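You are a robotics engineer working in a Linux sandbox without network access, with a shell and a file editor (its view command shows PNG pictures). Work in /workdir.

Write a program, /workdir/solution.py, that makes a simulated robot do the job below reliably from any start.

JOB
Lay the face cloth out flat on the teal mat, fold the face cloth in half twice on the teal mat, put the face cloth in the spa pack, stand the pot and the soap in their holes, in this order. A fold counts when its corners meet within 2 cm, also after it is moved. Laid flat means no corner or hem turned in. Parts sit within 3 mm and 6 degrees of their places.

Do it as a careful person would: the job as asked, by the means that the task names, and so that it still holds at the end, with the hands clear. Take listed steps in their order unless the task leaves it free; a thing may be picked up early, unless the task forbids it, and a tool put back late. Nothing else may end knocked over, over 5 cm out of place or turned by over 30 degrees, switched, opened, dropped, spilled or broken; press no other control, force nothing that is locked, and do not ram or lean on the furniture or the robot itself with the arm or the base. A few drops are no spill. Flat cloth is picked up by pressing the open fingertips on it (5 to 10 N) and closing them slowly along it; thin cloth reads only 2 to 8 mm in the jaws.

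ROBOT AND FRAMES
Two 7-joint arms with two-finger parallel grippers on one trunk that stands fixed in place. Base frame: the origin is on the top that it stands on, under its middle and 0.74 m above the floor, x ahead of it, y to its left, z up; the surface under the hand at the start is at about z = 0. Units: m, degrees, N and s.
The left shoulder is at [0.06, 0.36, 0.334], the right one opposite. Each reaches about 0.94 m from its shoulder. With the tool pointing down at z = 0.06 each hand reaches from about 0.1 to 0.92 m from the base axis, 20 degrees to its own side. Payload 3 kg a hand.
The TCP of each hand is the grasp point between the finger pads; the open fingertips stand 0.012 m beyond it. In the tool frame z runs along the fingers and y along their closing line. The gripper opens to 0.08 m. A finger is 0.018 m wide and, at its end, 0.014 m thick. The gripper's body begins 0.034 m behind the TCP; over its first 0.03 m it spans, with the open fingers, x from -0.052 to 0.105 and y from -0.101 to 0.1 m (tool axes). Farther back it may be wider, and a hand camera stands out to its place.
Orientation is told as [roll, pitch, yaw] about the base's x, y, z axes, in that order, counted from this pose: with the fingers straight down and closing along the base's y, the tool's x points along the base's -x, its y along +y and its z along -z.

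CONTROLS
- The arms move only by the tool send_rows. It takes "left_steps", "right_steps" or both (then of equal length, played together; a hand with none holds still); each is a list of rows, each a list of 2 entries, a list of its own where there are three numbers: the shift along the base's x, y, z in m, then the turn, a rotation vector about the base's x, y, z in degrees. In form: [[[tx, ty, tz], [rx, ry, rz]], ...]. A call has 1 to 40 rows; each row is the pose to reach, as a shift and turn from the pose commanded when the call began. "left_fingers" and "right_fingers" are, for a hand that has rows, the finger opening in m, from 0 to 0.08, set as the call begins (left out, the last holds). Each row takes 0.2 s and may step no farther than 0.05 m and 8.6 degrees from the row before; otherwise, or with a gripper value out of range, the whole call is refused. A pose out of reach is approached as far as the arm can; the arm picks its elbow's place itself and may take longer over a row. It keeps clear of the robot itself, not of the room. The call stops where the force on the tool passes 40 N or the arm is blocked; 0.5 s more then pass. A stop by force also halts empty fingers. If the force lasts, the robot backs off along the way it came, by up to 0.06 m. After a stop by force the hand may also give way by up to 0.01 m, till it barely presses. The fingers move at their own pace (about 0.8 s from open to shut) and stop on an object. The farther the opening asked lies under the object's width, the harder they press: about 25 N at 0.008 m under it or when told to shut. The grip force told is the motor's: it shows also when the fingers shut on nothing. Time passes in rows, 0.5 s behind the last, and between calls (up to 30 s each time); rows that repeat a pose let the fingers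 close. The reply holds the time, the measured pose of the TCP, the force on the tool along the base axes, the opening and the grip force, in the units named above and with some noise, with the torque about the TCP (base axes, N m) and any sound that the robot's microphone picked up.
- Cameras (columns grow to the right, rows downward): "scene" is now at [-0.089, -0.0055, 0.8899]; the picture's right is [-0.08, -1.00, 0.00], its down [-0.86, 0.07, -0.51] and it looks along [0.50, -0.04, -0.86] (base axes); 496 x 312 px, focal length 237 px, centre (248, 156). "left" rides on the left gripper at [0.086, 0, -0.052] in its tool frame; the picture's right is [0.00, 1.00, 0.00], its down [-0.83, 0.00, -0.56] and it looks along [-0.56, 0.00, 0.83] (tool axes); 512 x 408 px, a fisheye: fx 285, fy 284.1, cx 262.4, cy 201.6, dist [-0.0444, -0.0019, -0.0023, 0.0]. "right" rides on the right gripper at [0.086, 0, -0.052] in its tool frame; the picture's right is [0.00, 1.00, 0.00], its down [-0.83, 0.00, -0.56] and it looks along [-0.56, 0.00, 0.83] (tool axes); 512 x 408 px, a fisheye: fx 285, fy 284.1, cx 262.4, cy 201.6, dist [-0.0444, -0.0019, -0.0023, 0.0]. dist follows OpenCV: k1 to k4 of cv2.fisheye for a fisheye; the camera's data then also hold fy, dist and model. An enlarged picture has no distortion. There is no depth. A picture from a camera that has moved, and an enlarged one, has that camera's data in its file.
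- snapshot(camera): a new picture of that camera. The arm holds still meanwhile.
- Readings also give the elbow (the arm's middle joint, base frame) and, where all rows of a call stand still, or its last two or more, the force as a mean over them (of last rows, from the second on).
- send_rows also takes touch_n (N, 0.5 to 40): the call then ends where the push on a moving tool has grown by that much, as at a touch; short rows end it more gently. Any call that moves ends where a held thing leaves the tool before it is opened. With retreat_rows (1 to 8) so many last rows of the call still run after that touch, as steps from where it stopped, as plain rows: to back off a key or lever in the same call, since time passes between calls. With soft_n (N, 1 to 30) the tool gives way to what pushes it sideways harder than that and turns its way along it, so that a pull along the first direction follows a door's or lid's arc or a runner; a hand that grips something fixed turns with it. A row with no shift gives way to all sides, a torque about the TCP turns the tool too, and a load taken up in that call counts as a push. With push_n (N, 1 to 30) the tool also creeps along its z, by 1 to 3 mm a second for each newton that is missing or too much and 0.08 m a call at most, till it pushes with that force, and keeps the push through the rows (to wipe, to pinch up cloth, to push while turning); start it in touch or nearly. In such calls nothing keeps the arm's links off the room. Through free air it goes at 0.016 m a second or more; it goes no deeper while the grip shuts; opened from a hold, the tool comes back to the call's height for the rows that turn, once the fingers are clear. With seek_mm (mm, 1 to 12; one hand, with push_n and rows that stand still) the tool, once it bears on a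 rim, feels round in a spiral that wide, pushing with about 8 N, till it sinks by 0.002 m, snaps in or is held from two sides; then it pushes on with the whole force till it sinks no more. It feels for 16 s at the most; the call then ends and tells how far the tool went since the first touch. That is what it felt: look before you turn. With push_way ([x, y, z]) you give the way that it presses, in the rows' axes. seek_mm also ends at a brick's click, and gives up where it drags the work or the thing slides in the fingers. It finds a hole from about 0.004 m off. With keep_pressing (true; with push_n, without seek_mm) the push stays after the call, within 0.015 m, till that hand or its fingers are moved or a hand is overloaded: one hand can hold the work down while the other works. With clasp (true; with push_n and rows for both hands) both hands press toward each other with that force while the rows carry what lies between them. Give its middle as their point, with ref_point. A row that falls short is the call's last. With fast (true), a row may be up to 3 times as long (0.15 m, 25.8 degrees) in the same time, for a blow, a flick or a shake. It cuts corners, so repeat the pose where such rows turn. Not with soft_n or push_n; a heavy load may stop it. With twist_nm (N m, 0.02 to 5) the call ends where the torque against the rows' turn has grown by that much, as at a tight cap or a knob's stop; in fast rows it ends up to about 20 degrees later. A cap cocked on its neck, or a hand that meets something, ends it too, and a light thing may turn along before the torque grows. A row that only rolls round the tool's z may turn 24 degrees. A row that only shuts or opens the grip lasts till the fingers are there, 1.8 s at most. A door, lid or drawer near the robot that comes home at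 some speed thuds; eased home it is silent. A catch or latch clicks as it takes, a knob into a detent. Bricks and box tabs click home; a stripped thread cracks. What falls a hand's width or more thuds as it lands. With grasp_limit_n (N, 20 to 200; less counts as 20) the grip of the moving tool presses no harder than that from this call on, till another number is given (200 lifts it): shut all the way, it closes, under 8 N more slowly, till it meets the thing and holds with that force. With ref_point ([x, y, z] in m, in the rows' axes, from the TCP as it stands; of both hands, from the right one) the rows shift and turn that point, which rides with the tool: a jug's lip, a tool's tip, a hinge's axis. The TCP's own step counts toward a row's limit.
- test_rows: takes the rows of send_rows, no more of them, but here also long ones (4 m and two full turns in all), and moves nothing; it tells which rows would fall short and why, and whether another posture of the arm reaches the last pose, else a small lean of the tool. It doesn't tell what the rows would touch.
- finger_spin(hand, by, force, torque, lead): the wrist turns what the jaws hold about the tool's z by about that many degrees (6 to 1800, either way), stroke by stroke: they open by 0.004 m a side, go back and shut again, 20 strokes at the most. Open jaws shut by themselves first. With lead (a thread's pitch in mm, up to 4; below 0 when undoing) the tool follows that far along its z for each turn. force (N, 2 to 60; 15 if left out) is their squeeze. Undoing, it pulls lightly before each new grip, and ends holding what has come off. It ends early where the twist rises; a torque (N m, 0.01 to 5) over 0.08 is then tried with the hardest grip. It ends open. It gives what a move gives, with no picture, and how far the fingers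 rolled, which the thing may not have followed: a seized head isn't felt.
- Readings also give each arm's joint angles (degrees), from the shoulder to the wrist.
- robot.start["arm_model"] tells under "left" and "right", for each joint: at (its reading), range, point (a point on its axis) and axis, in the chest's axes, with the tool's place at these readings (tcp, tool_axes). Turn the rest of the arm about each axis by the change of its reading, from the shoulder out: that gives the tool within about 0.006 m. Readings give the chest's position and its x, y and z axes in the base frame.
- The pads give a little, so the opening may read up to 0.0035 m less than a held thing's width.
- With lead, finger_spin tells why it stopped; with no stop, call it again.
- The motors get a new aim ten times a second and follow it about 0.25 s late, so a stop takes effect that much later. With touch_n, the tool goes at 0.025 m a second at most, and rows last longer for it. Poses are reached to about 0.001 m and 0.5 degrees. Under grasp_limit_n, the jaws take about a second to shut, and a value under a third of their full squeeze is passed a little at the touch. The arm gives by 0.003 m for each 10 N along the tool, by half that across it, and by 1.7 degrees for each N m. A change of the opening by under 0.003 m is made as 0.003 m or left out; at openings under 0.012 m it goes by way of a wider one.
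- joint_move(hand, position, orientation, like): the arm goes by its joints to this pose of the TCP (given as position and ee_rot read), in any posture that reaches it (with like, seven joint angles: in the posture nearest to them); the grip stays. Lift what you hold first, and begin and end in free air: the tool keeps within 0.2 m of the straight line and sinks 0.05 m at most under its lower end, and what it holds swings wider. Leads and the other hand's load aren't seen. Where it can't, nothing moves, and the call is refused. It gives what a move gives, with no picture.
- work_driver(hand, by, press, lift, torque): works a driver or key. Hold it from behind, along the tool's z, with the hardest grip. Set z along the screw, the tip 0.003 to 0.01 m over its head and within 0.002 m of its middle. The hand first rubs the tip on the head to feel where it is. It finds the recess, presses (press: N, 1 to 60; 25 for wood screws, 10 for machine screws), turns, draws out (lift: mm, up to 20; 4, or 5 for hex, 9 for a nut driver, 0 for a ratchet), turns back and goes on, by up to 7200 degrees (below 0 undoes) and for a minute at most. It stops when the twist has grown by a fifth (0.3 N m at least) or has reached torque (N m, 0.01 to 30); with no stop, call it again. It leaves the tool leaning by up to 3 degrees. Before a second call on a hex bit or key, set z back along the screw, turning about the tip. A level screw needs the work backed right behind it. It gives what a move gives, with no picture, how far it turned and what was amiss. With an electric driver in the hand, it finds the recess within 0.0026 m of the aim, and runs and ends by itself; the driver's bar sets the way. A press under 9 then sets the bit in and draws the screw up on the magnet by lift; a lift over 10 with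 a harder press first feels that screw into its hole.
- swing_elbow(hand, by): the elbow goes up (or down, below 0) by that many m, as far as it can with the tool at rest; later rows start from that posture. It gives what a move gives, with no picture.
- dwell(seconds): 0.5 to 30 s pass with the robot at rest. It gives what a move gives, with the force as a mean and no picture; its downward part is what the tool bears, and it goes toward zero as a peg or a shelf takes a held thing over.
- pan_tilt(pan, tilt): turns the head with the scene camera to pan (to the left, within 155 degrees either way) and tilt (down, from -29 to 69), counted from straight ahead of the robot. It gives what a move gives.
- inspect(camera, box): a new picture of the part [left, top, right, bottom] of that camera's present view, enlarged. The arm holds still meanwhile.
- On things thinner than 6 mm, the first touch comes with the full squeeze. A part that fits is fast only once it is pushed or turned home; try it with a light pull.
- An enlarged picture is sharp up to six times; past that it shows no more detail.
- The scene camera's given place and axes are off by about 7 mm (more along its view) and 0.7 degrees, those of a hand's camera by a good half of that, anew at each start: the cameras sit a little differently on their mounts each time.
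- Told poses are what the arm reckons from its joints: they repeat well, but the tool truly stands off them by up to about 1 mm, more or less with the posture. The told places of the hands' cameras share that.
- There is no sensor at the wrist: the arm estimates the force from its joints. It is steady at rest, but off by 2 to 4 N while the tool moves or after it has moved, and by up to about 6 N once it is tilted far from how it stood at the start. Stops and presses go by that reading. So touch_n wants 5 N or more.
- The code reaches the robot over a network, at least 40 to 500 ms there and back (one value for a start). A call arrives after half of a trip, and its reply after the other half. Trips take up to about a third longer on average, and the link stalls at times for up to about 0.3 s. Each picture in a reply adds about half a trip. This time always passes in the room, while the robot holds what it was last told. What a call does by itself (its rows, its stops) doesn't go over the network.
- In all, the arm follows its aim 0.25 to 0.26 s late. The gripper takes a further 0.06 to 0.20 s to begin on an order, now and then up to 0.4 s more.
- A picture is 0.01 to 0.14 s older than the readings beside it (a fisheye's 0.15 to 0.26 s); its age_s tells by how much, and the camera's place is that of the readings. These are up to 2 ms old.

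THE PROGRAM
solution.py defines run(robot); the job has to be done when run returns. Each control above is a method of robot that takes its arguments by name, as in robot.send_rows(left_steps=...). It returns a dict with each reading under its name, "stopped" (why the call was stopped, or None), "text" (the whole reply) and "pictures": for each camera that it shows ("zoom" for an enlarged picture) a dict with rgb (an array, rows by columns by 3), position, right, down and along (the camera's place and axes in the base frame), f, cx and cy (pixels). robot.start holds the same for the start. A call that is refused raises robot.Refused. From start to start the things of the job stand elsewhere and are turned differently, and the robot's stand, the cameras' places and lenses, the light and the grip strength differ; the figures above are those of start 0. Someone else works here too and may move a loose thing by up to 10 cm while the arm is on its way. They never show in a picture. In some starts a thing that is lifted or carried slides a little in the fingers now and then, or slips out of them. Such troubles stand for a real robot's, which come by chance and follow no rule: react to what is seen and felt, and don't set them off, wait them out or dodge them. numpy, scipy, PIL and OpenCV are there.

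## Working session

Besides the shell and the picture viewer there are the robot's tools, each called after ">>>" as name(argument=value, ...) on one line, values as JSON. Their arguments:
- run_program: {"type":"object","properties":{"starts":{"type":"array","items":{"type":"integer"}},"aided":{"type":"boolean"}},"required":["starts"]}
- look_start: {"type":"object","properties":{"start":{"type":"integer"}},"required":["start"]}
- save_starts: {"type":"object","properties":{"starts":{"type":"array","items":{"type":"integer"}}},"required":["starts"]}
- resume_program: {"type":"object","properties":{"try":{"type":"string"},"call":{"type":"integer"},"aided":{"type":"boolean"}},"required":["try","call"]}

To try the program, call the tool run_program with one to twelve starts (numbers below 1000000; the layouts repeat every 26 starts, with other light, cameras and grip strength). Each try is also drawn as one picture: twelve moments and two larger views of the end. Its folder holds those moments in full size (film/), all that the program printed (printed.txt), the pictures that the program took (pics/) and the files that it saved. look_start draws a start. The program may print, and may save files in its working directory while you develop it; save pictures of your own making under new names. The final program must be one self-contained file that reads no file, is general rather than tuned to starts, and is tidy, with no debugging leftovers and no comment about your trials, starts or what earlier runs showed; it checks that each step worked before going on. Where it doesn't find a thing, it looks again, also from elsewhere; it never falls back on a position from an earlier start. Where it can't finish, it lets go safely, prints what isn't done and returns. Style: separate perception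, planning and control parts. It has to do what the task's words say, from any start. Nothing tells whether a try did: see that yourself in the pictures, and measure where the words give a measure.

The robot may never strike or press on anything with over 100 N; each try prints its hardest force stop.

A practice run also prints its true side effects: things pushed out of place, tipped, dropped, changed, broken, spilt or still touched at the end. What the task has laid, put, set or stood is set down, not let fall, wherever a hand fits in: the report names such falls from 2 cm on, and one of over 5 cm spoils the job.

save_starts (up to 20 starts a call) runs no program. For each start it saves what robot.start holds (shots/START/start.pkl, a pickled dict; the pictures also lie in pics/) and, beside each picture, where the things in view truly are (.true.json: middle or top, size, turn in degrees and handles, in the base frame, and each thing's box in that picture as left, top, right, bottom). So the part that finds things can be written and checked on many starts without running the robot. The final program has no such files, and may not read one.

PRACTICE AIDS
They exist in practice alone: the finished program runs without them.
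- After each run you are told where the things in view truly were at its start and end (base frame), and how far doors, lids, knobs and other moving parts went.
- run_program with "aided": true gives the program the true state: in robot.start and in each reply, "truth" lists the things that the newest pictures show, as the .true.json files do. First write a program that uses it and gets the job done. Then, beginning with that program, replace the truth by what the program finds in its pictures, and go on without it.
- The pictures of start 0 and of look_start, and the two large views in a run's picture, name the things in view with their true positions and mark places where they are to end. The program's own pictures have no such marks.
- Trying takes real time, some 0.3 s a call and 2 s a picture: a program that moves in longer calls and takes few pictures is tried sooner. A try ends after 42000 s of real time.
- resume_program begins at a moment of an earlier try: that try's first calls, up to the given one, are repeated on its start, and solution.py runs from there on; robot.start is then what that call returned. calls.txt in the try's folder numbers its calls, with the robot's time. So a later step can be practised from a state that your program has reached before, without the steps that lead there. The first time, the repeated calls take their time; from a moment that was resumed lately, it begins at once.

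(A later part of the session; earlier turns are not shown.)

View /workdir/view/m.png

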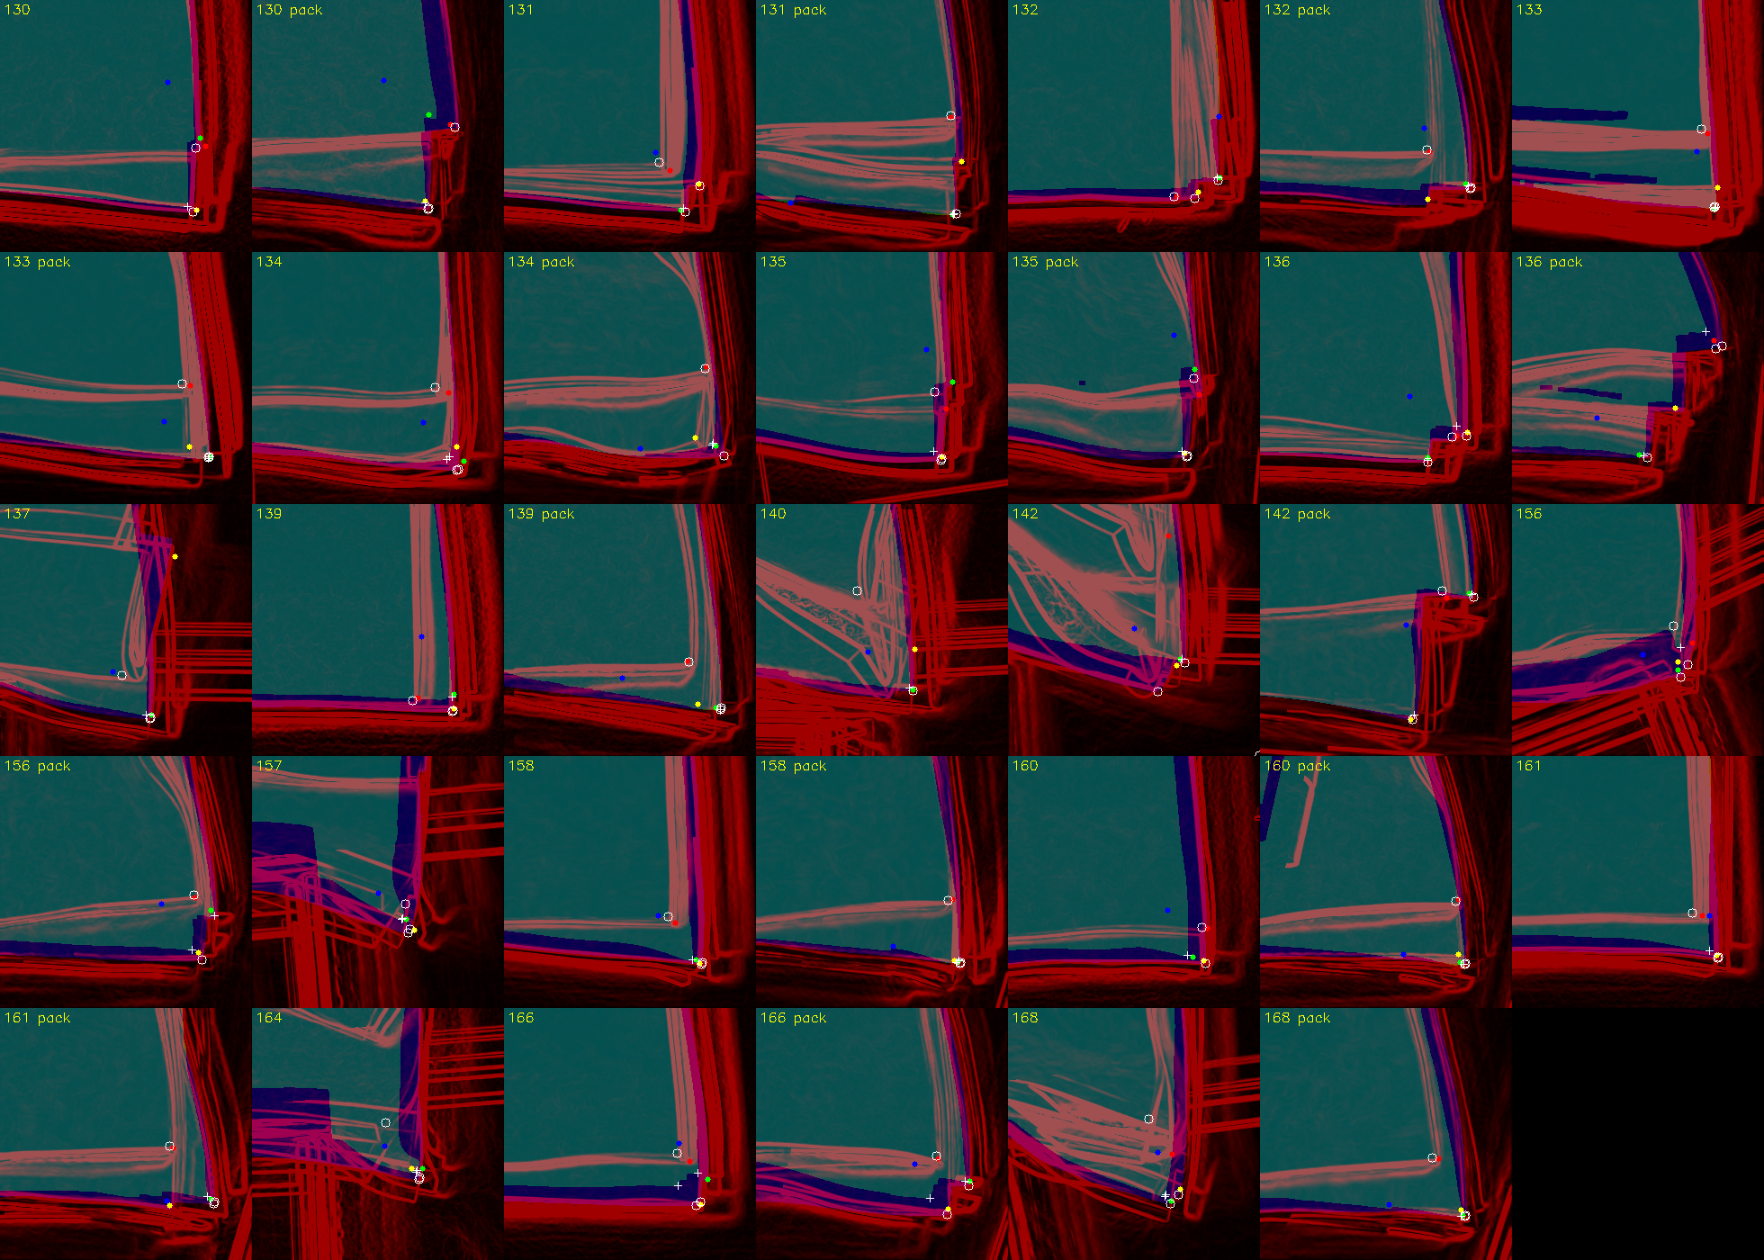

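```bash
cd /workdir; ls; ls src src/parts tools; wc -l src/parts/*; cat tools/build.sh
```

```text
__pycache__
lab
pics
queue.txt
runs
shots
solution.py
src
start0
tools
view
src:
common.py
first.py
lab.py
p1.py
p10.py
p11.py
p2.py
p3.py
p4.py
p5.py
p6.py
p7.py
p8.py
p9.py
parts
parts21
parts26
parts27
parts31
parts32
probe_base.py
t.py
x21.py
x22.py
x26.py
x27.py
x31.py
x32.py
x33.py
x35.py
xcommon.py
xr.py
xt.py

src/parts:
a_head.py
b_see.py
c_cloth.py
d_plan.py
e_arms.py
f_job.py
z_dev.py

tools:
build.sh
corners.py
dry.py
film.py
folds.py
geo.py
lab.sh
last.sh
lay.sh
looks.py
mont.py
off.py
oldset.py
plans.py
res.sh
stacks.py
strips.py
zooms.py
  145 src/parts/a_head.py
  316 src/parts/b_see.py
  150 src/parts/c_cloth.py
  304 src/parts/d_plan.py
  330 src/parts/e_arms.py
  421 src/parts/f_job.py
  101 src/parts/z_dev.py
 1767 total
#!/bin/bash
# build.sh [extra files]: solution.py = parts a..y + extras
cd /workdir; cat src/parts/[a-y]_*.py "$@" > solution.py; python3 -m py_compile solution.py && wc -l solution.py
```

```bash
cd /workdir; cat src/parts/a_head.py src/parts/b_see.py
```

```text
"""Lay the face cloth flat, fold it twice, put it in the spa pack, then stand the pot and the soap in it."""
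import itertools
from contextlib import suppress
from dataclasses import dataclass, field, replace
from functools import cached_property

import cv2
import numpy as np
from scipy.ndimage import gaussian_filter1d, map_coordinates, maximum_filter1d
from scipy.optimize import least_squares
from scipy.spatial.transform import Rotation

# Sizes of the things, in metres. The first of two lengths runs along the thing's heading.
MAT = 0.39
CLOTH = 0.30
LAYER = 0.006
TRAY, TRAY_RIM = (0.19, 0.21), 0.04
PACK, PACK_RIM = (0.286, 0.212), 0.035
BAY = (-0.038, 0.0)
INSERT_TOP, HOLE_FLOOR = 0.022, 0.008
LID = 0.009

HANDS = ('left', 'right')
SHOULDER = {'left': np.array([0.06, 0.36]), 'right': np.array([0.06, -0.36])}
WORKSPACE = ((0.12, 0.74), (-0.62, 0.72))


class Setback(Exception):
    """A step did not come off."""


# ======================================================================================
# Plane geometry
# ======================================================================================

def unit(degrees):
    return np.array([np.cos(np.radians(degrees)), np.sin(np.radians(degrees))])


def heading(vector):
    return float(np.degrees(np.arctan2(vector[1], vector[0])))


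def length(vector):
    return float(np.linalg.norm(vector))


def direction(vector):
    return np.asarray(vector, float) / max(length(vector), 1e-9)


def left_of(vector):
    return np.array([-vector[1], vector[0]])


def nearest_turn(angle, target, period=360):
    """The angle, changed by whole periods to lie nearest to the target."""
    return target + (angle - target + period / 2) % period - period / 2


def raised(points, z):
    points = np.asarray(points, float)
    return np.concatenate([points, np.broadcast_to(z, points.shape[:-1])[..., None]], -1)


@dataclass(frozen=True)
class Frame:
    """Where a thing stands, how it is turned, and the height of its foot."""
    centre: np.ndarray
    yaw: float = 0.0
    z: float = 0.0

    @property
    def axes(self):
        return np.array([unit(self.yaw), unit(self.yaw + 90)])

    def world(self, local):
        return self.centre + np.asarray(local, float) @ self.axes

    def local(self, world):
        return (np.asarray(world, float) - self.centre) @ self.axes.T

    def covers(self, point, size):
        return bool((np.abs(self.local(point)) < np.asarray(size) / 2).all())


def clearance(point, obstacles):
    return float(np.linalg.norm(obstacles - point, axis=1).min())


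def box_corners(size):
    return np.array([(1, 1), (-1, 1), (-1, -1), (1, -1)]) * np.asarray(size) / 2


def box_outline(size, at=(0, 0), margin=0.003, step=0.003):
    """Points along the sides of a rectangle, and their outward normals."""
    points, normals = [], []
    corners = box_corners(size) + at
    for a, b in zip(corners, np.roll(corners, -1, 0)):
        along = np.arange(margin, length(b - a) - margin + 1e-9, step)
        points += [a + direction(b - a) * s for s in along]
        normals += [-left_of(direction(b - a))] * len(along)
    return np.array(points), np.array(normals)


def round_outline(diameter, at=(0, 0)):
    normals = np.array([unit(angle) for angle in range(0, 360, 6)])
    return normals * diameter / 2 + at, normals


def enclosing_box(points):
    """The smallest rectangle round the points, as a frame along its longer side, and its size."""
    centre, size, angle = cv2.minAreaRect(np.asarray(points, np.float32) * 1000)
    if size[0] < size[1]:
        size, angle = size[::-1], angle + 90
    return Frame(np.array(centre) / 1000, angle), np.array(size) / 1000


@dataclass(frozen=True)
class Part:
    """A thing that is to stand in a hole of the pack. The jaw line, from the pack's heading, has room there."""
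    name: str
    colour: str
    size: tuple
    height: float
    hole: tuple
    hole_size: tuple
    jaw_line: float

    @property
    def is_round(self):
        return self.size[0] == self.size[1]

    def outline(self):
        return round_outline(self.size[0]) if self.is_round else box_outline(self.size, step=0.002)

    def hole_outline(self):
        if self.is_round:
            return round_outline(self.hole_size[0], self.hole)
        return box_outline(self.hole_size, self.hole, step=0.002)


POT = Part('pot', 'blue', (0.035, 0.035), 0.032, (0.1033, -0.0516), (0.039, 0.039), 90)
SOAP = Part('soap', 'yellow', (0.033, 0.085), 0.027, (0.1033, 0.036), (0.037, 0.089), 0)


# ======================================================================================
# Perception
# ======================================================================================

@dataclass
class Camera:
    """What has been learnt about a camera: its colour cast and its shift and turn on its mount."""
    cast: np.ndarray = None
    mount: np.ndarray = field(default_factory=lambda: np.zeros(6))


class Grid:
    """A level raster over the table; columns run along x and rows along y."""

    def __init__(self, xs, ys, cell):
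        self.cell = cell
        self.xy = np.stack(np.meshgrid(np.arange(*xs, cell), np.arange(*ys, cell)), -1)

    @classmethod
    def around(cls, centre, half, cell):
        return cls(centre[0] + np.array([-half, half]), centre[1] + np.array([-half, half]), cell)

    def world(self, pixels):
        return self.xy[0, 0] + np.asarray(pixels, float) * self.cell

    def blobs(self, mask, least_area):
        """The outlines (counter-clockwise) and areas of the mask's patches, the largest first."""
        contours = cv2.findContours(mask.astype(np.uint8), cv2.RETR_EXTERNAL, cv2.CHAIN_APPROX_NONE)[0]
        found = [(self.world(c[::-1, 0]), cv2.contourArea(c) * self.cell ** 2) for c in contours]
        return sorted((blob for blob in found if blob[1] >= least_area), key=lambda blob: -blob[1])


TABLE = Grid(*WORKSPACE, 0.002)


class View:
    """One picture, with the means to look up what it shows at points of the base frame."""

    def __init__(self, picture, camera, wrist=None):
        self.picture, self.camera, self.wrist = picture, camera, wrist
        self.rgb = np.asarray(picture['rgb'], np.float32)
        if camera.cast is None:
            camera.cast = self.colour_cast()

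    def pose(self, mount=None):
        """The camera's place and its axes (as rows), put right for how it sits on its mount."""
        mount = self.camera.mount if mount is None else mount
        place = np.array(self.picture['position'], float)
        axes = np.array([self.picture[name] for name in ('right', 'down', 'along')], float)
        if self.wrist is None:
            return place, axes
        return place + self.wrist.apply(mount[:3]), Rotation.from_rotvec(self.wrist.apply(mount[3:])).apply(axes)

    @property
    def place(self):
        return self.pose()[0]

    def project(self, points):
        place, axes = self.pose()
        x, y, z = np.moveaxis((points - place) @ axes.T, -1, 0)
        lens = self.picture
        if lens.get('model') == 'fisheye':
            radius = np.hypot(x, y) + 1e-12
            angle = np.arctan2(radius, z)
            scale = angle * (1 + sum(k * angle ** (2 * i + 2) for i, k in enumerate(lens['dist']))) / radius
        else:
            scale = 1 / np.maximum(z, 1e-6)
        return np.stack([lens['cx'] + lens['f'] * x * scale, lens['cy'] + lens.get('fy', lens['f']) * y * scale], -1)

    def sees(self, points):
        """Which points lie in the picture and clear of the hand's own fingers."""
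        pixels = self.project(points)
        seen = ((pixels > 2) & (pixels < np.array(self.rgb.shape[1::-1]) - 2)).all(-1)
        if self.wrist is not None:
            rays = (points - self.place) @ self.wrist.as_matrix()
            seen &= rays[..., 0] < -1.15 * rays[..., 2]
            if self.picture.get('model') == 'fisheye':
                seen &= np.linalg.norm(pixels - (self.picture['cx'], self.picture['cy']), axis=-1) < 270
        return seen

    def sample(self, image, points):
        pixels = self.project(points) - 0.5
        return map_coordinates(image, [pixels[..., 1], pixels[..., 0]], order=1, mode='nearest')

    @cached_property
    def logs(self):
        return np.log(cv2.GaussianBlur(self.rgb, (0, 0), 0.7) + 8)

    def colour_cast(self):
        """The tint of the grey table top."""
        points = raised(TABLE.xy[::4, ::4].reshape(-1, 2), 0)
        points = points[self.sees(points)]
        logs = np.stack([self.sample(self.logs[..., i], points) for i in range(3)], -1)
        tints = (logs[:, [0, 2]] - logs[:, [1]])[(logs[:, 1] > np.log(70)) & (logs.max(1) < np.log(255))]
        cast = np.zeros(2)
        for radius in (0.2, 0.12, 0.06):
            near = tints[np.linalg.norm(tints - cast, axis=1) < radius]
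            cast = np.median(near, 0) if len(near) else cast
        return cast

    @cached_property
    def light(self):
        return self.logs.mean(-1)

    @cached_property
    def red(self):
        return self.logs[..., 0] - self.logs[..., 1] - self.camera.cast[0]

    @cached_property
    def blue(self):
        return self.logs[..., 2] - self.logs[..., 1] - self.camera.cast[1]

    def shows(self, colour, points):
        """Which points show the given colour."""
        red, blue = self.sample(self.red, points), self.sample(self.blue, points)
        tests = {
            'pink': lambda: (red > 0.14) & (blue > -0.12),
            'teal': lambda: (red < -0.16) & (blue > -0.08),
            'green': lambda: (red < -0.04) & (blue < -0.13),
            'yellow': lambda: (red > 0.05) & (blue < -0.4),
            'blue': lambda: (blue > 0.15) & (blue + red > 0.05),
            'grey': lambda: np.hypot(red, blue) < 0.1,
        }
        return tests[colour]()

    def mask(self, colour, grid, z):
        points = raised(grid.xy, z)
        return self.shows(colour, points) & self.sees(points)

    def steps(self, image, points, normals, reach):
        """How far along each level normal the image falls off most steeply, and by how much."""
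        offsets = np.linspace(-reach, reach, 41)
        profiles = self.sample(image, points[:, None] + offsets[None, :, None] * raised(normals, 0)[:, None])
        pixel = np.median(np.linalg.norm(points - self.place, axis=1)) / self.picture['f']
        spread = max(0.8 * pixel / (offsets[1] - offsets[0]), 1.0)
        fall = -gaussian_filter1d(profiles, spread, axis=1, order=1, mode='nearest')
        rows, best = np.arange(len(points)), fall[:, 1:-1].argmax(1) + 1
        before, peak, after = fall[rows, best - 1], fall[rows, best], fall[rows, best + 1]
        fraction = np.clip(0.5 * (before - after) / np.minimum(before - 2 * peak + after, -1e-9), -1, 1)
        strength = np.where((peak >= before) & (peak >= after), peak * spread * 2.5, 0)
        return offsets[best] + fraction * (offsets[1] - offsets[0]), strength


def tidy(mask, opening=3, closing=3):
    mask = cv2.morphologyEx(mask.astype(np.uint8), cv2.MORPH_OPEN, np.ones((opening, opening), np.uint8))
    return cv2.morphologyEx(mask, cv2.MORPH_CLOSE, np.ones((closing, closing), np.uint8))


# ---- the mat, and the hand cameras by it ----

def find_mat(view):
    for outline, area in TABLE.blobs(tidy(view.mask('teal', TABLE, 0), 5), 0.5 * MAT ** 2):
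        frame, size = enclosing_box(outline)
        if np.abs(size - MAT).max() < 0.04:
            return Frame(frame.centre, nearest_turn(frame.yaw, 0, 90))
    return None


def mat_edge_rays(view, mat, reach):
    """Rays to the mat's edge in the camera's axes, and the edge's normals in the mat's axes."""
    local, normals = box_outline((MAT, MAT), margin=0.012, step=0.006)
    points, outward = raised(mat.world(local), 0), normals @ mat.axes
    offsets, strength = view.steps(-view.logs[..., 0], points, outward, reach)
    points = points + raised(outward * offsets[:, None], 0)
    aside = raised(outward * 0.005, 0)
    good = (strength > 0.15) & view.sees(points + aside) & view.shows('teal', points - aside)
    good &= view.shows('grey', points + aside)
    place, axes = view.pose()
    return (points[good] - place) @ axes.T, normals[good]


def calibrate(views, mat):
    """Fit the mat's place and the cameras' seats to the mat's edges; the cameras are updated."""
    cameras = list({id(view.camera): view.camera for view in views}.values())
    slots = [3 + 6 * [id(camera) for camera in cameras].index(id(view.camera)) for view in views]
    doubt = np.tile([0.004] * 3 + [0.007] * 3, len(cameras))
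    state = np.concatenate([mat.centre, [np.radians(mat.yaw)], *[camera.mount for camera in cameras]])
    for reach in (0.02, 0.006, 0.003):
        edges = [mat_edge_rays(view, mat, reach) for view in views]

        def misfit(state):
            frame, misses = Frame(state[:2], np.degrees(state[2])), []
            for view, slot, (rays, normals) in zip(views, slots, edges):
                place, axes = view.pose(state[slot:slot + 6])
                rays = rays @ axes
                hits = place[:2] - rays[:, :2] * place[2] / rays[:, 2:]
                misses.append(((frame.local(hits) * normals).sum(1) - MAT / 2) / 0.0006)
            return np.concatenate(misses + [state[3:] / doubt])

        state = least_squares(misfit, state, loss='soft_l1' if reach > 0.01 else 'cauchy', x_scale=0.005).x
        mat = Frame(state[:2], np.degrees(state[2]))
        for view, slot in zip(views, slots):
            view.camera.mount = state[slot:slot + 6]
    misses = misfit(state)[:-len(doubt)]
    return mat if np.sum(np.abs(misses) < 2) > 40 * len(views) else None


# ---- rigid things ----

@dataclass
class Edge:
    """The outline of a block or a hole between two heights; its image is high inside and low outside."""
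    outline: tuple
    low: float
    high: float
    image: callable
    hollow: bool = False

    def trace(self, view, frame, reach):
        """The outline's points that the view shows: where they belong, their normals, and the rays' ends."""
        local, normals = self.outline
        points, outward = frame.world(local), normals @ frame.axes
        wall_shows = (((view.place[:2] - points) * outward).sum(1) > 0) != self.hollow
        points = raised(points, frame.z + np.where(wall_shows, self.low, self.high))
        offsets, strength = view.steps(self.image(view), points, outward, reach)
        found = strength > max(0.08, 0.3 * np.percentile(strength, 75))
        ends = points[found] + raised(outward * offsets[:, None], 0)[found]
        towards = view.place - ends
        return local[found], normals[found], ends[:, :2], towards[:, :2] / towards[:, 2:]


def fit_frame(views, frame, edge, reaches, turn=True, lift=False):
    """Move the frame till the edge matches the pictures; gives it and the share of the edge that fits."""
    for reach in reaches:
        local, normals, ends, slopes = map(np.concatenate, zip(*[edge.trace(view, frame, reach) for view in views]))
        if len(local) < 12:
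            return frame, 0.0

        def moved(change):
            return Frame(frame.centre + change[:2], frame.yaw + turn * change[2] * 1000, frame.z + lift * change[3])

        def misfit(change):
            seen = moved(change).local(ends + slopes * lift * change[3])
            return np.append(((seen - local) * normals).sum(1) - change[4], change[2:] * (0.01, 0.05, 1 + 3 * lift))

        fit = least_squares(misfit, np.zeros(5), loss='cauchy', f_scale=reach / 5, x_scale=0.001)
        frame = moved(fit.x)
    return frame, float(np.sum(np.abs(fit.fun[:-3]) < 0.0012) / (len(views) * len(edge.outline[0])))


def match_rim(grid, image, size, yaws):
    """The frame in which a rectangle's outline covers the highest mean of the image, and that mean."""
    half = int(length(size) / 2 / grid.cell) + 2
    image = np.pad(image.astype(np.float32), half)
    outline = box_outline(size, margin=0.012, step=grid.cell)[0]
    best = (None, -np.inf)
    for yaw in yaws:
        stencil = np.zeros((2 * half + 1,) * 2, np.float32)
        columns, rows = np.rint(Frame(np.zeros(2), yaw).world(outline) / grid.cell + half).astype(int).T
        stencil[rows, columns] = 1
        _, score, _, spot = cv2.minMaxLoc(cv2.matchTemplate(image, stencil / stencil.sum(), cv2.TM_CCORR))
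        if score > best[1]:
            best = (Frame(grid.world(spot), float(yaw)), score)
    return best


def find_tray(view, near):
    """The tray by its bright rim, headed to the left."""
    grid = Grid.around(near, 0.24, 0.002)
    points = raised(grid.xy, TRAY_RIM - 0.001)
    light = cv2.GaussianBlur(view.sample(view.light, points), (0, 0), 0.8)
    ridge = np.minimum(cv2.morphologyEx(light, cv2.MORPH_TOPHAT, np.ones((7, 7), np.uint8)), 0.2) * view.sees(points)
    frame, score = match_rim(grid, ridge, np.array(TRAY) - 0.004, np.arange(0, 180, 1.5))
    return frame if score > 0.07 else None


def find_pack(view):
    """The pack by its green walls, headed towards its end with the holes."""
    green = view.mask('green', TABLE, PACK_RIM - 0.004).astype(np.float32)
    frame, score = match_rim(TABLE, cv2.GaussianBlur(green, (0, 0), 1.5), np.array(PACK) - 0.005, range(0, 180, 3))
    if score < 0.3:
        return None
    end = np.array([(x, y) for x in (0.075, 0.128) for y in np.linspace(-0.08, 0.08, 17)])
    teal = [view.shows('teal', raised(frame.world(end * sign), INSERT_TOP)).mean() for sign in (1, -1)]
    return Frame(frame.centre, frame.yaw + 180 * (teal[1] > teal[0])) if max(teal) > 0.25 else None


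def hole_edge(part):
    return Edge(part.hole_outline(), HOLE_FLOOR, INSERT_TOP, lambda view: view.light, hollow=True)


def fit_pack(view, pack):
    """The pack's frame from a picture taken above it."""
    rim = Edge(box_outline(PACK, margin=0.01), 0, PACK_RIM, lambda view: -view.blue)
    pack, share = fit_frame([view], pack, rim, (0.012, 0.005, 0.003))
    return pack if share > 0.4 else None


def fit_hole(view, pack, part):
    """The pack's frame, put right so that the part's hole lies where a close picture shows it."""
    pack, share = fit_frame([view], pack, hole_edge(part), (0.007, 0.003, 0.002), turn=not part.is_round)
    return pack if share > 0.6 else None


def spot_part(view, part, z):
    """The part's rough frame, from the patches of its colour taken to lie at that height."""
    mask = view.mask(part.colour, TABLE, z)
    spread = cv2.dilate(mask.astype(np.uint8), np.ones((int(0.7 * max(part.size) / TABLE.cell),) * 2, np.uint8))
    count, labels = cv2.connectedComponents(spread)
    patches = sorted((TABLE.xy[mask & (labels == label)] for label in range(1, count)), key=len, reverse=True)
    for patch in patches:
        frame, size = enclosing_box(patch)
        if len(patch) * TABLE.cell ** 2 > 0.15 * np.prod(part.size) and size[0] < max(part.size) + 0.05:
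            return Frame(frame.centre, frame.yaw - 90, z - part.height)
    return None


def fit_part(views, part, frame, lift=False):
    """The frame of the upright part, and the share of its outline that fits."""
    if part.is_round:
        edge = Edge(part.outline(), part.height - LID, part.height, lambda view: view.blue - 0.5 * view.light)
    else:
        edge = Edge(part.outline(), 0, part.height, lambda view: -view.blue)
    return fit_frame(views, frame, edge, (0.009, 0.005, 0.003, 0.002), not part.is_round, lift)
```

```bash
cd /workdir; cat src/parts/c_cloth.py src/parts/d_plan.py
```

```text
# ---- the cloth ----

@dataclass
class Corner:
    point: np.ndarray
    angle: float
    index: int


class Outline:
    """The cloth's outline from above: evenly spaced points, counter-clockwise."""
    STEP = 0.001

    def __init__(self, points, area):
        ring = gaussian_filter1d(points, 1.5, axis=0, mode='wrap')
        ring = np.vstack([ring, ring[:1]])
        way = np.concatenate([[0], np.cumsum(np.linalg.norm(np.diff(ring, axis=0), axis=1))])
        self.points = np.stack([np.interp(np.arange(0, way[-1], self.STEP), way, ring[:, i]) for i in (0, 1)], 1)
        self.area = area
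        self.box, self.size = enclosing_box(self.points)

    def stretch(self, first, last):
        return self.points[np.arange(first, last + 1) % len(self.points)]

    def between(self, a, b):
        return self.stretch(a.index, a.index + (b.index - a.index) % len(self.points))

    def line(self, first, last):
        points = self.stretch(first, last)
        along = np.linalg.svd(points - points.mean(0))[2][0]
        return points.mean(0), along * np.sign(along @ (points[-1] - points[0]))

    @cached_property
    def corners(self):
        """The sharp outward bends, each where the lines of its two hems cross."""
        ahead = np.roll(self.points, -22, 0) - self.points
        behind = self.points - np.roll(self.points, 22, 0)
        bend = (np.degrees(np.arctan2(*ahead.T[::-1]) - np.arctan2(*behind.T[::-1])) + 150) % 360 - 150
        peaks = (bend > 40) & (bend >= maximum_filter1d(bend, 51, mode='wrap'))
        corners = []
        for i in np.flatnonzero(peaks):
            (p, into), (q, out) = self.line(i - 30, i - 6), self.line(i + 6, i + 30)
            crossing = p + into * np.linalg.lstsq(np.stack([into, -out], 1), q - p, rcond=None)[0][0]
            point = crossing if length(crossing - self.points[i]) < 0.006 else self.points[i]
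            corners.append(Corner(point, 180 - (heading(out) - heading(into)) % 360, i))
        return corners

    def bulge(self, a, b):
        """How far the outline strays from the straight line between two corners."""
        return float(np.abs((self.between(a, b) - a.point) @ left_of(direction(b.point - a.point))).max())

    def ripple(self, a, b):
        """The size of the worst small kink in the hem between two corners."""
        hem = self.between(a, b)[8:-8] @ left_of(direction(b.point - a.point))
        return float(np.abs(hem - gaussian_filter1d(hem, 10, mode='nearest'))[8:-8].max()) if len(hem) > 30 else 0.0

    def depth(self, point):
        """How far inside the outline the point lies."""
        return cv2.pointPolygonTest(np.float32(self.points * 1000), (point * 1000).tolist(), True) / 1000

    def reach(self, point, way, width=0.009):
        """How far the cloth extends from the point along a direction, within a lane of that half-width."""
        lane = self.points[np.abs((self.points - point) @ left_of(way)) < width]
        along = (lane - point) @ way
        return float(np.median(along[along > along.max() - 0.012])) if len(lane) else 0.0


def find_cloth(views, z, grid=TABLE):
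    """The outline of what all views that see a point take for cloth there, at that height."""
    points = raised(grid.xy, z)
    seen = np.array([view.sees(points) for view in views])
    pink = np.array([view.shows('pink', points) for view in views])
    blobs = grid.blobs(tidy((pink | ~seen).all(0) & seen.any(0), 5), 0.05 * CLOTH ** 2)
    return Outline(*blobs[0]) if blobs else None


def cloth_in_tray(view, tray):
    outline = find_cloth([view], TRAY_RIM / 2, Grid.around(tray.centre, 0.24, 0.002))
    return outline if outline and tray.covers(outline.box.centre, TRAY) else None


def flat_corners(outline, slack=0.0):
    """The four corners, counter-clockwise, if the outline is that of the whole cloth lying flat."""
    corners = sorted(outline.corners, key=lambda corner: corner.angle)[:4]
    corners.sort(key=lambda corner: corner.index)
    if len(corners) < 4 or outline.area < 0.96 * CLOTH ** 2:
        return None
    for a, b in zip(corners, corners[1:] + corners[:1]):
        if abs(length(a.point - b.point) - CLOTH) > 0.0095 + slack or not 68 < a.angle < 100:
            return None
        if outline.bulge(a, b) > 0.016 or outline.ripple(a, b) > 0.002:
            return None
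    return np.array([corner.point for corner in corners])


@dataclass
class Stack:
    """Folded cloth. Its frame's x points from the first crease to the hems, and its y along that crease."""
    outline: Outline
    frame: Frame
    views: list
    top: float

    @classmethod
    def seen(cls, views, near, yaw, layers):
        outline = find_cloth(views, (layers - 1) * LAYER + 0.002, Grid.around(near, 0.24, 0.001))
        if outline is None:
            return None
        frame = Frame(outline.box.centre, nearest_turn(outline.box.yaw, yaw, 90))
        return cls(outline, frame, views, layers * LAYER - 0.001)

    def extent(self, axis, sign, lane):
        """How far the cloth reaches from the middle along one of its axes, in the lane at that offset."""
        start = self.frame.centre + self.frame.axes[1 - axis] * lane
        return self.outline.reach(start, self.frame.axes[axis] * sign, 0.006)

    def tip(self, side):
        """How far any layer reaches along the frame's axes, at the hems' corner on that side."""
        local = self.frame.local(self.outline.points) * (1, side)
        return local[local.sum(1) > local.sum(1).max() - 0.025].max(0) * (1, side)

    def ledge(self, axis, sign, lanes):
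        """How far lower layers stick out from under the top one on that side, in those lanes."""
        way, aside = self.frame.axes[axis] * sign, self.frame.axes[1 - axis]
        rim = np.array([self.frame.centre + aside * lane + way * self.extent(axis, sign, lane) for lane in lanes])
        view = min(self.views, key=lambda view: length(view.place[:2] - rim.mean(0)))
        middle = raised(rim - way * 0.0185, self.top)
        offsets, strength = view.steps(view.light, middle, np.tile(way, (len(rim), 1)), 0.0155)
        found = strength > 0.045
        return 0.0185 - float(np.median(offsets[found])) if found.mean() > 0.5 else 0.0


def check_strip(strip):
    """The cloth must be folded in half, hem on hem."""
    widths = [strip.extent(0, 1, lane) + strip.extent(0, -1, lane) for lane in (-0.12, 0.12)]
    if strip.outline.area > 0.545 * CLOTH ** 2 or not 0.29 < strip.outline.size[0] < 0.33 or max(widths) > 0.158:
        raise Setback('the corners do not meet after the first fold')


def check_square(square):
    """The cloth must be folded in four, corner on corner."""
    if square.outline.size[0] > 0.19:
        raise Setback('the corners do not meet after the second fold')


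def check_in_bay(square, pack):
    bay = Frame(pack.world(BAY), pack.yaw)
    if np.abs(bay.local(square.outline.points)).max() > 0.11:
        raise Setback('the cloth does not lie within the bay')


# ======================================================================================
# Planning. A pose is (x, y, z, yaw, pitch, roll); a waypoint maps hands to poses; a path lists waypoints.
# ======================================================================================

SAFE_HEIGHT = 0.10
FINGERTIP = 0.012
GRIP_HEIGHT = 0.0275
CARRY_HEIGHT = 0.046
X, Y = np.eye(2)


def pose(xy, z, yaw, pitch=0.0, roll=0.0):
    return np.array([*xy, z, yaw, pitch, roll])


PARKED = {'left': pose((0.44, 0.62), 0.29, 0), 'right': pose((0.56, -0.48), 0.29, 20)}


def solo(hand, *poses):
    return [{hand: each} for each in poses]


def at_height(waypoint, z):
    return {hand: np.array([*each[:2], z, *each[3:]]) for hand, each in waypoint.items()}


def at_least(waypoint, z):
    return {hand: np.array([*each[:2], max(each[2], z), *each[3:]]) for hand, each in waypoint.items()}


def natural_yaw(hand, xy, yaw, period=360):
    """The yaw, changed by whole periods to lie nearest to the middle of the wrist's range at that place."""
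    return nearest_turn(yaw, heading(xy - SHOULDER[hand]) + (-45 if hand == 'left' else 45), period)


def abreast(middle, gap, z, line=90.0):
    """Both hands side by side on a line, closing across it, with their cameras outward."""
    half = unit(line) * gap / 2
    return {'left': pose(middle + half, z, line - 180), 'right': pose(middle - half, z, line)}


def overhead(point, z, yaw, pitch=25):
    """The pose that puts the hand's camera above the point."""
    return pose(point + unit(yaw) * (unit(pitch) @ (0.086, -0.052)), z, yaw, pitch)


def interpolate(path, step, turn):
    """The path's waypoints after the first, filled in so that no hand steps or turns by more than that."""
    dense = []
    for a, b in zip(path, path[1:]):
        count = max(max(length((b[h] - a[h])[:3]) / step, np.abs(b[h] - a[h])[3:].sum() / turn) for h in a)
        count = int(np.ceil(count - 0.01))
        dense += [{h: a[h] + (b[h] - a[h]) * (i + 1) / count for h in a} for i in range(count)]
    return dense or path[-1:]


def orientation(each):
    return Rotation.from_euler('xyz', each[:2:-1], degrees=True)


def as_rows(waypoints, start):
    """The waypoints as the robot takes them: shifts and turns from the start."""
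    return {f'{hand}_steps': [[(way[hand] - first)[:3].tolist(),
                               (orientation(way[hand]) * orientation(first).inv()).as_rotvec(degrees=True).tolist()]
                              for way in waypoints] for hand, first in start.items()}


# ---- the tray ----

def clearing_shift(tray, site):
    """A push, nearly square to the tray's left wall, that leaves the cloth room round the site."""
    way = unit(np.clip(-73, tray.yaw - 198, tray.yaw - 162))
    rim = tray.world(box_outline(TRAY)[0]) - site + X * 0.02
    pushes = np.arange(0, 0.2, 0.002)
    return way * next((push for push in pushes if (np.abs(rim + way * push) > (0.21, 0.192)).any(1).all()), 0.2)


def shove_path(tray, shift):
    """Open fingers, flat against the tray's left wall from outside or from inside, move it by the shift."""
    out = tray.axes[0] * -np.sign(shift @ tray.axes[0])
    touch, shift = tray.world((TRAY[0] / 2 - 0.002, 0)) + out * 0.011, shift - out * 0.004
    return solo('left', *[pose(xy, 0.028, tray.yaw - 180)
                          for xy in (touch + out * 0.018, touch, touch + shift, touch + shift + out * 0.015)])


def tray_grip(tray, outline, side):
    """The spot on the cloth's corner in the tray's left near (side 1) or left far (side -1) angle."""
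    points = np.minimum(tray.local(outline.points) * (1, side), np.array(TRAY) / 2)
    corner = points[np.argmax(points.sum(1))]
    return tray.world(np.minimum(corner - (0.022, 0.018), (0.046, 0.083)) * (1, side))


def aside_of(grip, other):
    """Where the left hand takes its corner, to make room for the right hand at the other one."""
    way = left_of(direction(other - SHOULDER['right']))
    return grip + way * max(0.06, 0.19 - (grip - SHOULDER['right']) @ way)


# ---- laying the cloth out ----

@dataclass
class Hold:
    """Two spots at which to take the cloth, near the ends of what is taken for a hem."""
    left: np.ndarray
    right: np.ndarray
    inward: np.ndarray
    is_hem: bool

    @property
    def waypoint(self):
        span = self.left - self.right
        return abreast((self.left + self.right) / 2, length(span), 0, nearest_turn(heading(span), 90))

    @property
    def laying_way(self):
        """1 if the held hem is to end at the mat's far side, -1 at its near side."""
        return np.sign(self.inward @ left_of(self.left - self.right))


def spot_on_cloth(outline, ideal, jaw_line, opening):
    """The spot nearest to the ideal one at which both fingertips stand on the cloth."""
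    tips = Frame(np.zeros(2), heading(jaw_line)).world(box_corners((opening, 0.018)))
    for shift in sorted(Grid.around(np.zeros(2), 0.04, 0.002).xy.reshape(-1, 2), key=length):
        if all(outline.depth(ideal + shift + tip) > 0.001 for tip in tips):
            return ideal + shift
    return ideal


def holds(outline, opening, avoid, jitter):
    """Ways to take the cloth by two corners, those most like the ends of one hem first."""
    rated = []
    for a, b in itertools.permutations(outline.corners, 2):
        span = b.point - a.point
        inward = left_of(direction(span))
        if not 0.19 < length(span) < 0.37 or (outline.box.centre - a.point) @ inward < 0:
            continue
        flaw = (abs(a.angle - 88) + abs(b.angle - 88)) / 25 + abs(length(span) - CLOTH) / 0.02
        flaw += min(outline.bulge(a, b) / 0.015, 3)
        cost = flaw + 2 * abs(direction(span)[0]) + jitter()
        cost += 1.5 * sum(length(corner.point - spot) < 0.06 for corner in (a, b) for spot in avoid)
        rated.append((cost, flaw, a.point, b.point, inward))
    for _, flaw, a, b, inward in sorted(rated, key=lambda entry: entry[0]):
        along, inset = direction(b - a) * 0.016, inward * (0.003 + opening / 2)
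        spots = [spot_on_cloth(outline, ideal, inward, opening) for ideal in (a + along + inset, b - along + inset)]
        if length(spots[0] - spots[1]) > 0.185:
            yield Hold(*sorted(spots, key=heading, reverse=True), inward, flaw < 2)


def lifting_path(hold, site):
    """Peel the cloth up by its held hem till it hangs at the side of the mat where the laying begins."""
    span, middle = hold.left - hold.right, (hold.left + hold.right) / 2
    line = nearest_turn(heading(span), 90)
    return [abreast(middle, length(span), 0.06, line), abreast(middle + hold.inward * 0.15, length(span), 0.25, line),
            abreast(site - X * hold.laying_way * 0.2, length(span), 0.33)]


def laying_path(site, way, gap, inset, release):
    """Draw the hanging cloth over the mat, lowering it, so that it comes to lie round the site."""
    end = site + X * way * (CLOTH / 2 - inset - 0.012 - (release - 0.05) / 2)
    return [abreast(end - X * way * back, gap, z)
            for back, z in ((0.31, 0.33), (0.30, 0.29), (0.05, release + 0.013), (0, release))]


def loose_spots(outline, opening, jitter):
    """Spots at which one hand may take the cloth, far corners first."""
    middle = outline.box.centre
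    for tip in sorted((corner.point for corner in outline.corners), key=lambda point: -point[0] - jitter()):
        inward = direction(middle - tip)
        yield spot_on_cloth(outline, tip + inward * (0.015 + opening / 2), inward, opening), inward
    for inward in (X, Y):
        yield spot_on_cloth(outline, middle, inward, opening), inward


def within_reach(hand, xy, z):
    """The point, drawn towards the shoulder as far as a hand that points down at that height needs."""
    away = xy - SHOULDER[hand]
    return SHOULDER[hand] + direction(away) * min(length(away), 0.075 + np.sqrt(0.70 ** 2 - (z - 0.127) ** 2))


def draping_path(hand, start, site):
    """Let the cloth hang from one hand and draw it out on the mat."""
    yaw = natural_yaw(hand, site, start[3], 180)
    stations = (((start[:2] + site) / 2, 0.42), (site + X * 0.15, 0.45), (site + X * 0.15, 0.34), (site - X * 0.13, 0.05))
    return solo(hand, pose(within_reach(hand, start[:2], 0.26), max(start[2], 0.26), start[3]),
                *[pose(within_reach(hand, xy, z), z, yaw) for xy, z in stations])


# ---- folding and stowing it ----

def square_frame(corners):
    sides = np.roll(corners, -1, 0) - corners
    return Frame(corners.mean(0), np.mean([nearest_turn(heading(side), 0, 90) for side in sides]))


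def skew(corners):
    """How far the near hem of the flat cloth lies to the left of the far one."""
    left, right = (corners[np.argsort(-side * corners[:, 1])[:2]] for side in (1, -1))
    along = direction(left.sum(0) - right.sum(0))
    return np.mean([np.sign(b[0] - a[0]) * (a - b) @ along for a, b in (left, right)])


def crease_grips(outline, corners, way, side, bias=0.003):
    """Both hands at the middles of the flat cloth's side hems."""
    frame = square_frame(corners)
    local = frame.local(corners)
    grips = []
    for hand in (1, -1):
        middle = frame.world(local[local[:, 1] * hand > 0].mean(0) - hand * np.array([side * bias, 0.018]))
        out = frame.axes[1] * hand
        grips.append(middle - out * max(0.012 - outline.reach(middle, out), 0))
    return Hold(*grips, X, True).waypoint


def doubling_path(site, way, side, gap, slant, drag=0.025):
    """Lay the cloth down as it hangs double, its hems facing that way along x.

    It comes down at a slant, which leaves the lower layer longer at that side: the second fold uses this up.
    """
    ahead = unit(heading(X * way) - side * slant)
    ends = site - X * way * 0.06 + np.outer((1, -1), Y) * gap / 2
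    lags = (ends @ ahead).max() - ends @ ahead
    path = []
    for stage in sorted({0.165, 0.14, 0.03, 0, 0.03 - lags.max(), -lags.max()}, reverse=True):
        hanging = np.maximum(stage + lags, 0)
        left, right = ends + np.outer(hanging + np.interp(stage, (0.03, 0.165), (0, drag)), ahead)
        heights, line = np.maximum(hanging + 0.011, 0.026 + hanging / 2), heading(left - right)
        path.append({'left': pose(left, heights[0], line - 180), 'right': pose(right, heights[1], line)})
    return path


def second_fold(strip, side, opening, back=0.06, over=0.004, short=0.02, drift=0.006):
    """Take both layers at that end of the strip and turn them over onto its other end."""
    inset = over + opening / 2
    start = strip.frame.world(strip.tip(side) - (back, side * inset))
    end = strip.frame.world(strip.tip(-side) + (drift - back, side * (inset + opening / 2 + short)))
    arc = ((0, 0), (0.03, 0.04), (0.25, 0.09), (0.5, 0.11), (0.75, 0.095), (0.95, 0.06), (1, 0.045))
    yaw = nearest_turn(strip.frame.yaw, 0, 180)
    grip, *path = solo('left', *[pose(start + (end - start) * share, z, yaw) for share, z in arc])
    return grip, path


def smoothing_path(strip, side):
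    """Open fingers stroke the turned half towards its end, which may have curled back."""
    yaw = nearest_turn(strip.frame.yaw + 90, -90, 180)
    start, end = (strip.frame.world(strip.tip(-side) + (-0.04, side * back)) for back in (0.10, 0.01))
    return solo('left', pose(start, 0.075, yaw), pose(start, 0.035, yaw), pose(end, 0.035, yaw), pose(end, 0.075, yaw))


def stowing(square, side, pack, along, inset, slew):
    """Take all layers beside the second crease, which is on that side, and draw them in over the pack's far wall."""
    frame, crease = square.frame, square.extent(1, side, 0)
    start, yaw = frame.world((along, side * (crease - inset))), frame.yaw - 90 * (1 + side)
    peeled = start - frame.axes[1] * side * 0.06
    bay = Frame(pack.world(BAY), nearest_turn(pack.yaw, 0, 90))
    more = 0.042 - inset
    stations = ((0.138, 1, 0.175), (0.138, 1, 0.125 + more + along * 0.3), (0.09, 1, 0.108 + more / 2), (0.045, 1, 0.083),
                (-more / 2, 0.4, 0.058 - min(more, 0) * 0.7), (inset - 0.066 + min(more, 0) * 0.5, 0, 0.043 - min(more, 0) * 0.7),
                (inset - 0.066, 0, 0.033), (inset - 0.078, 0, 0.033))
    over, *draw, release = [pose(bay.world((x, side * (along * 0.5 + slew * share))), z, bay.yaw - 90) for x, share, z in stations]
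    grip, *carry = solo('left', pose(start, 0, yaw), pose(start + (peeled - start) / 6, 0.06, yaw), pose(peeled, 0.12, yaw),
                        pose(peeled, 0.175, yaw), over)
    return grip, carry, solo('left', *draw), release[:2] - draw[-1][:2], bay.yaw + side * 90


# ---- the pot and the soap ----

def seating_yaw(pack, part):
    return natural_yaw('left', pack.world(part.hole), pack.yaw + part.jaw_line - 90, 180)


def grasping_yaws(hand, part, frame, obstacles, opening, liked):
    """The two yaws at which the fingers fit best round the part, the one that points outward first."""
    def merit(yaw):
        tips = frame.centre + np.outer((1, -1), unit(yaw + 90)) * (opening / 2 + 0.007)
        return min(*(clearance(tip, obstacles) for tip in tips), 0.024) - abs(yaw - liked) * 1e-5

    yaw = max(liked + np.arange(-90, 90, 10), key=merit) if part.is_round else frame.yaw - 90
    yaw = nearest_turn(yaw, heading(frame.centre - SHOULDER[hand]), 180)
    return yaw, yaw + 180


def grasping_path(hand, frame, yaw):
    """The close look from above, the last look on the way down, and the grasp."""
    return solo(hand, overhead(frame.centre, frame.z + SAFE_HEIGHT, yaw), pose(frame.centre, frame.z + 0.06, yaw),
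                pose(frame.centre, frame.z + GRIP_HEIGHT, yaw))


def carrying_path(hand, places, first_yaw, yaw):
    yaws = [first_yaw] + [yaw] * (len(places) - 1)
    return solo(hand, *[pose(xy, CARRY_HEIGHT + GRIP_HEIGHT, yaw) for xy, yaw in zip(places, yaws)])


def way_to_hole(pack, part, start):
    """Places on the way to the part's hole that keep it from passing over the cloth or the other hole."""
    side = np.sign(pack.local(start)[1]) * 0.165
    if pack.covers(start, PACK):
        detour = []
    elif side * part.hole[1] > 0:
        detour = [(part.hole[0], side)]
    else:
        detour = [(0.185, side), (0.185, part.hole[1])]
    return [start, *pack.world([*detour, part.hole])]
```

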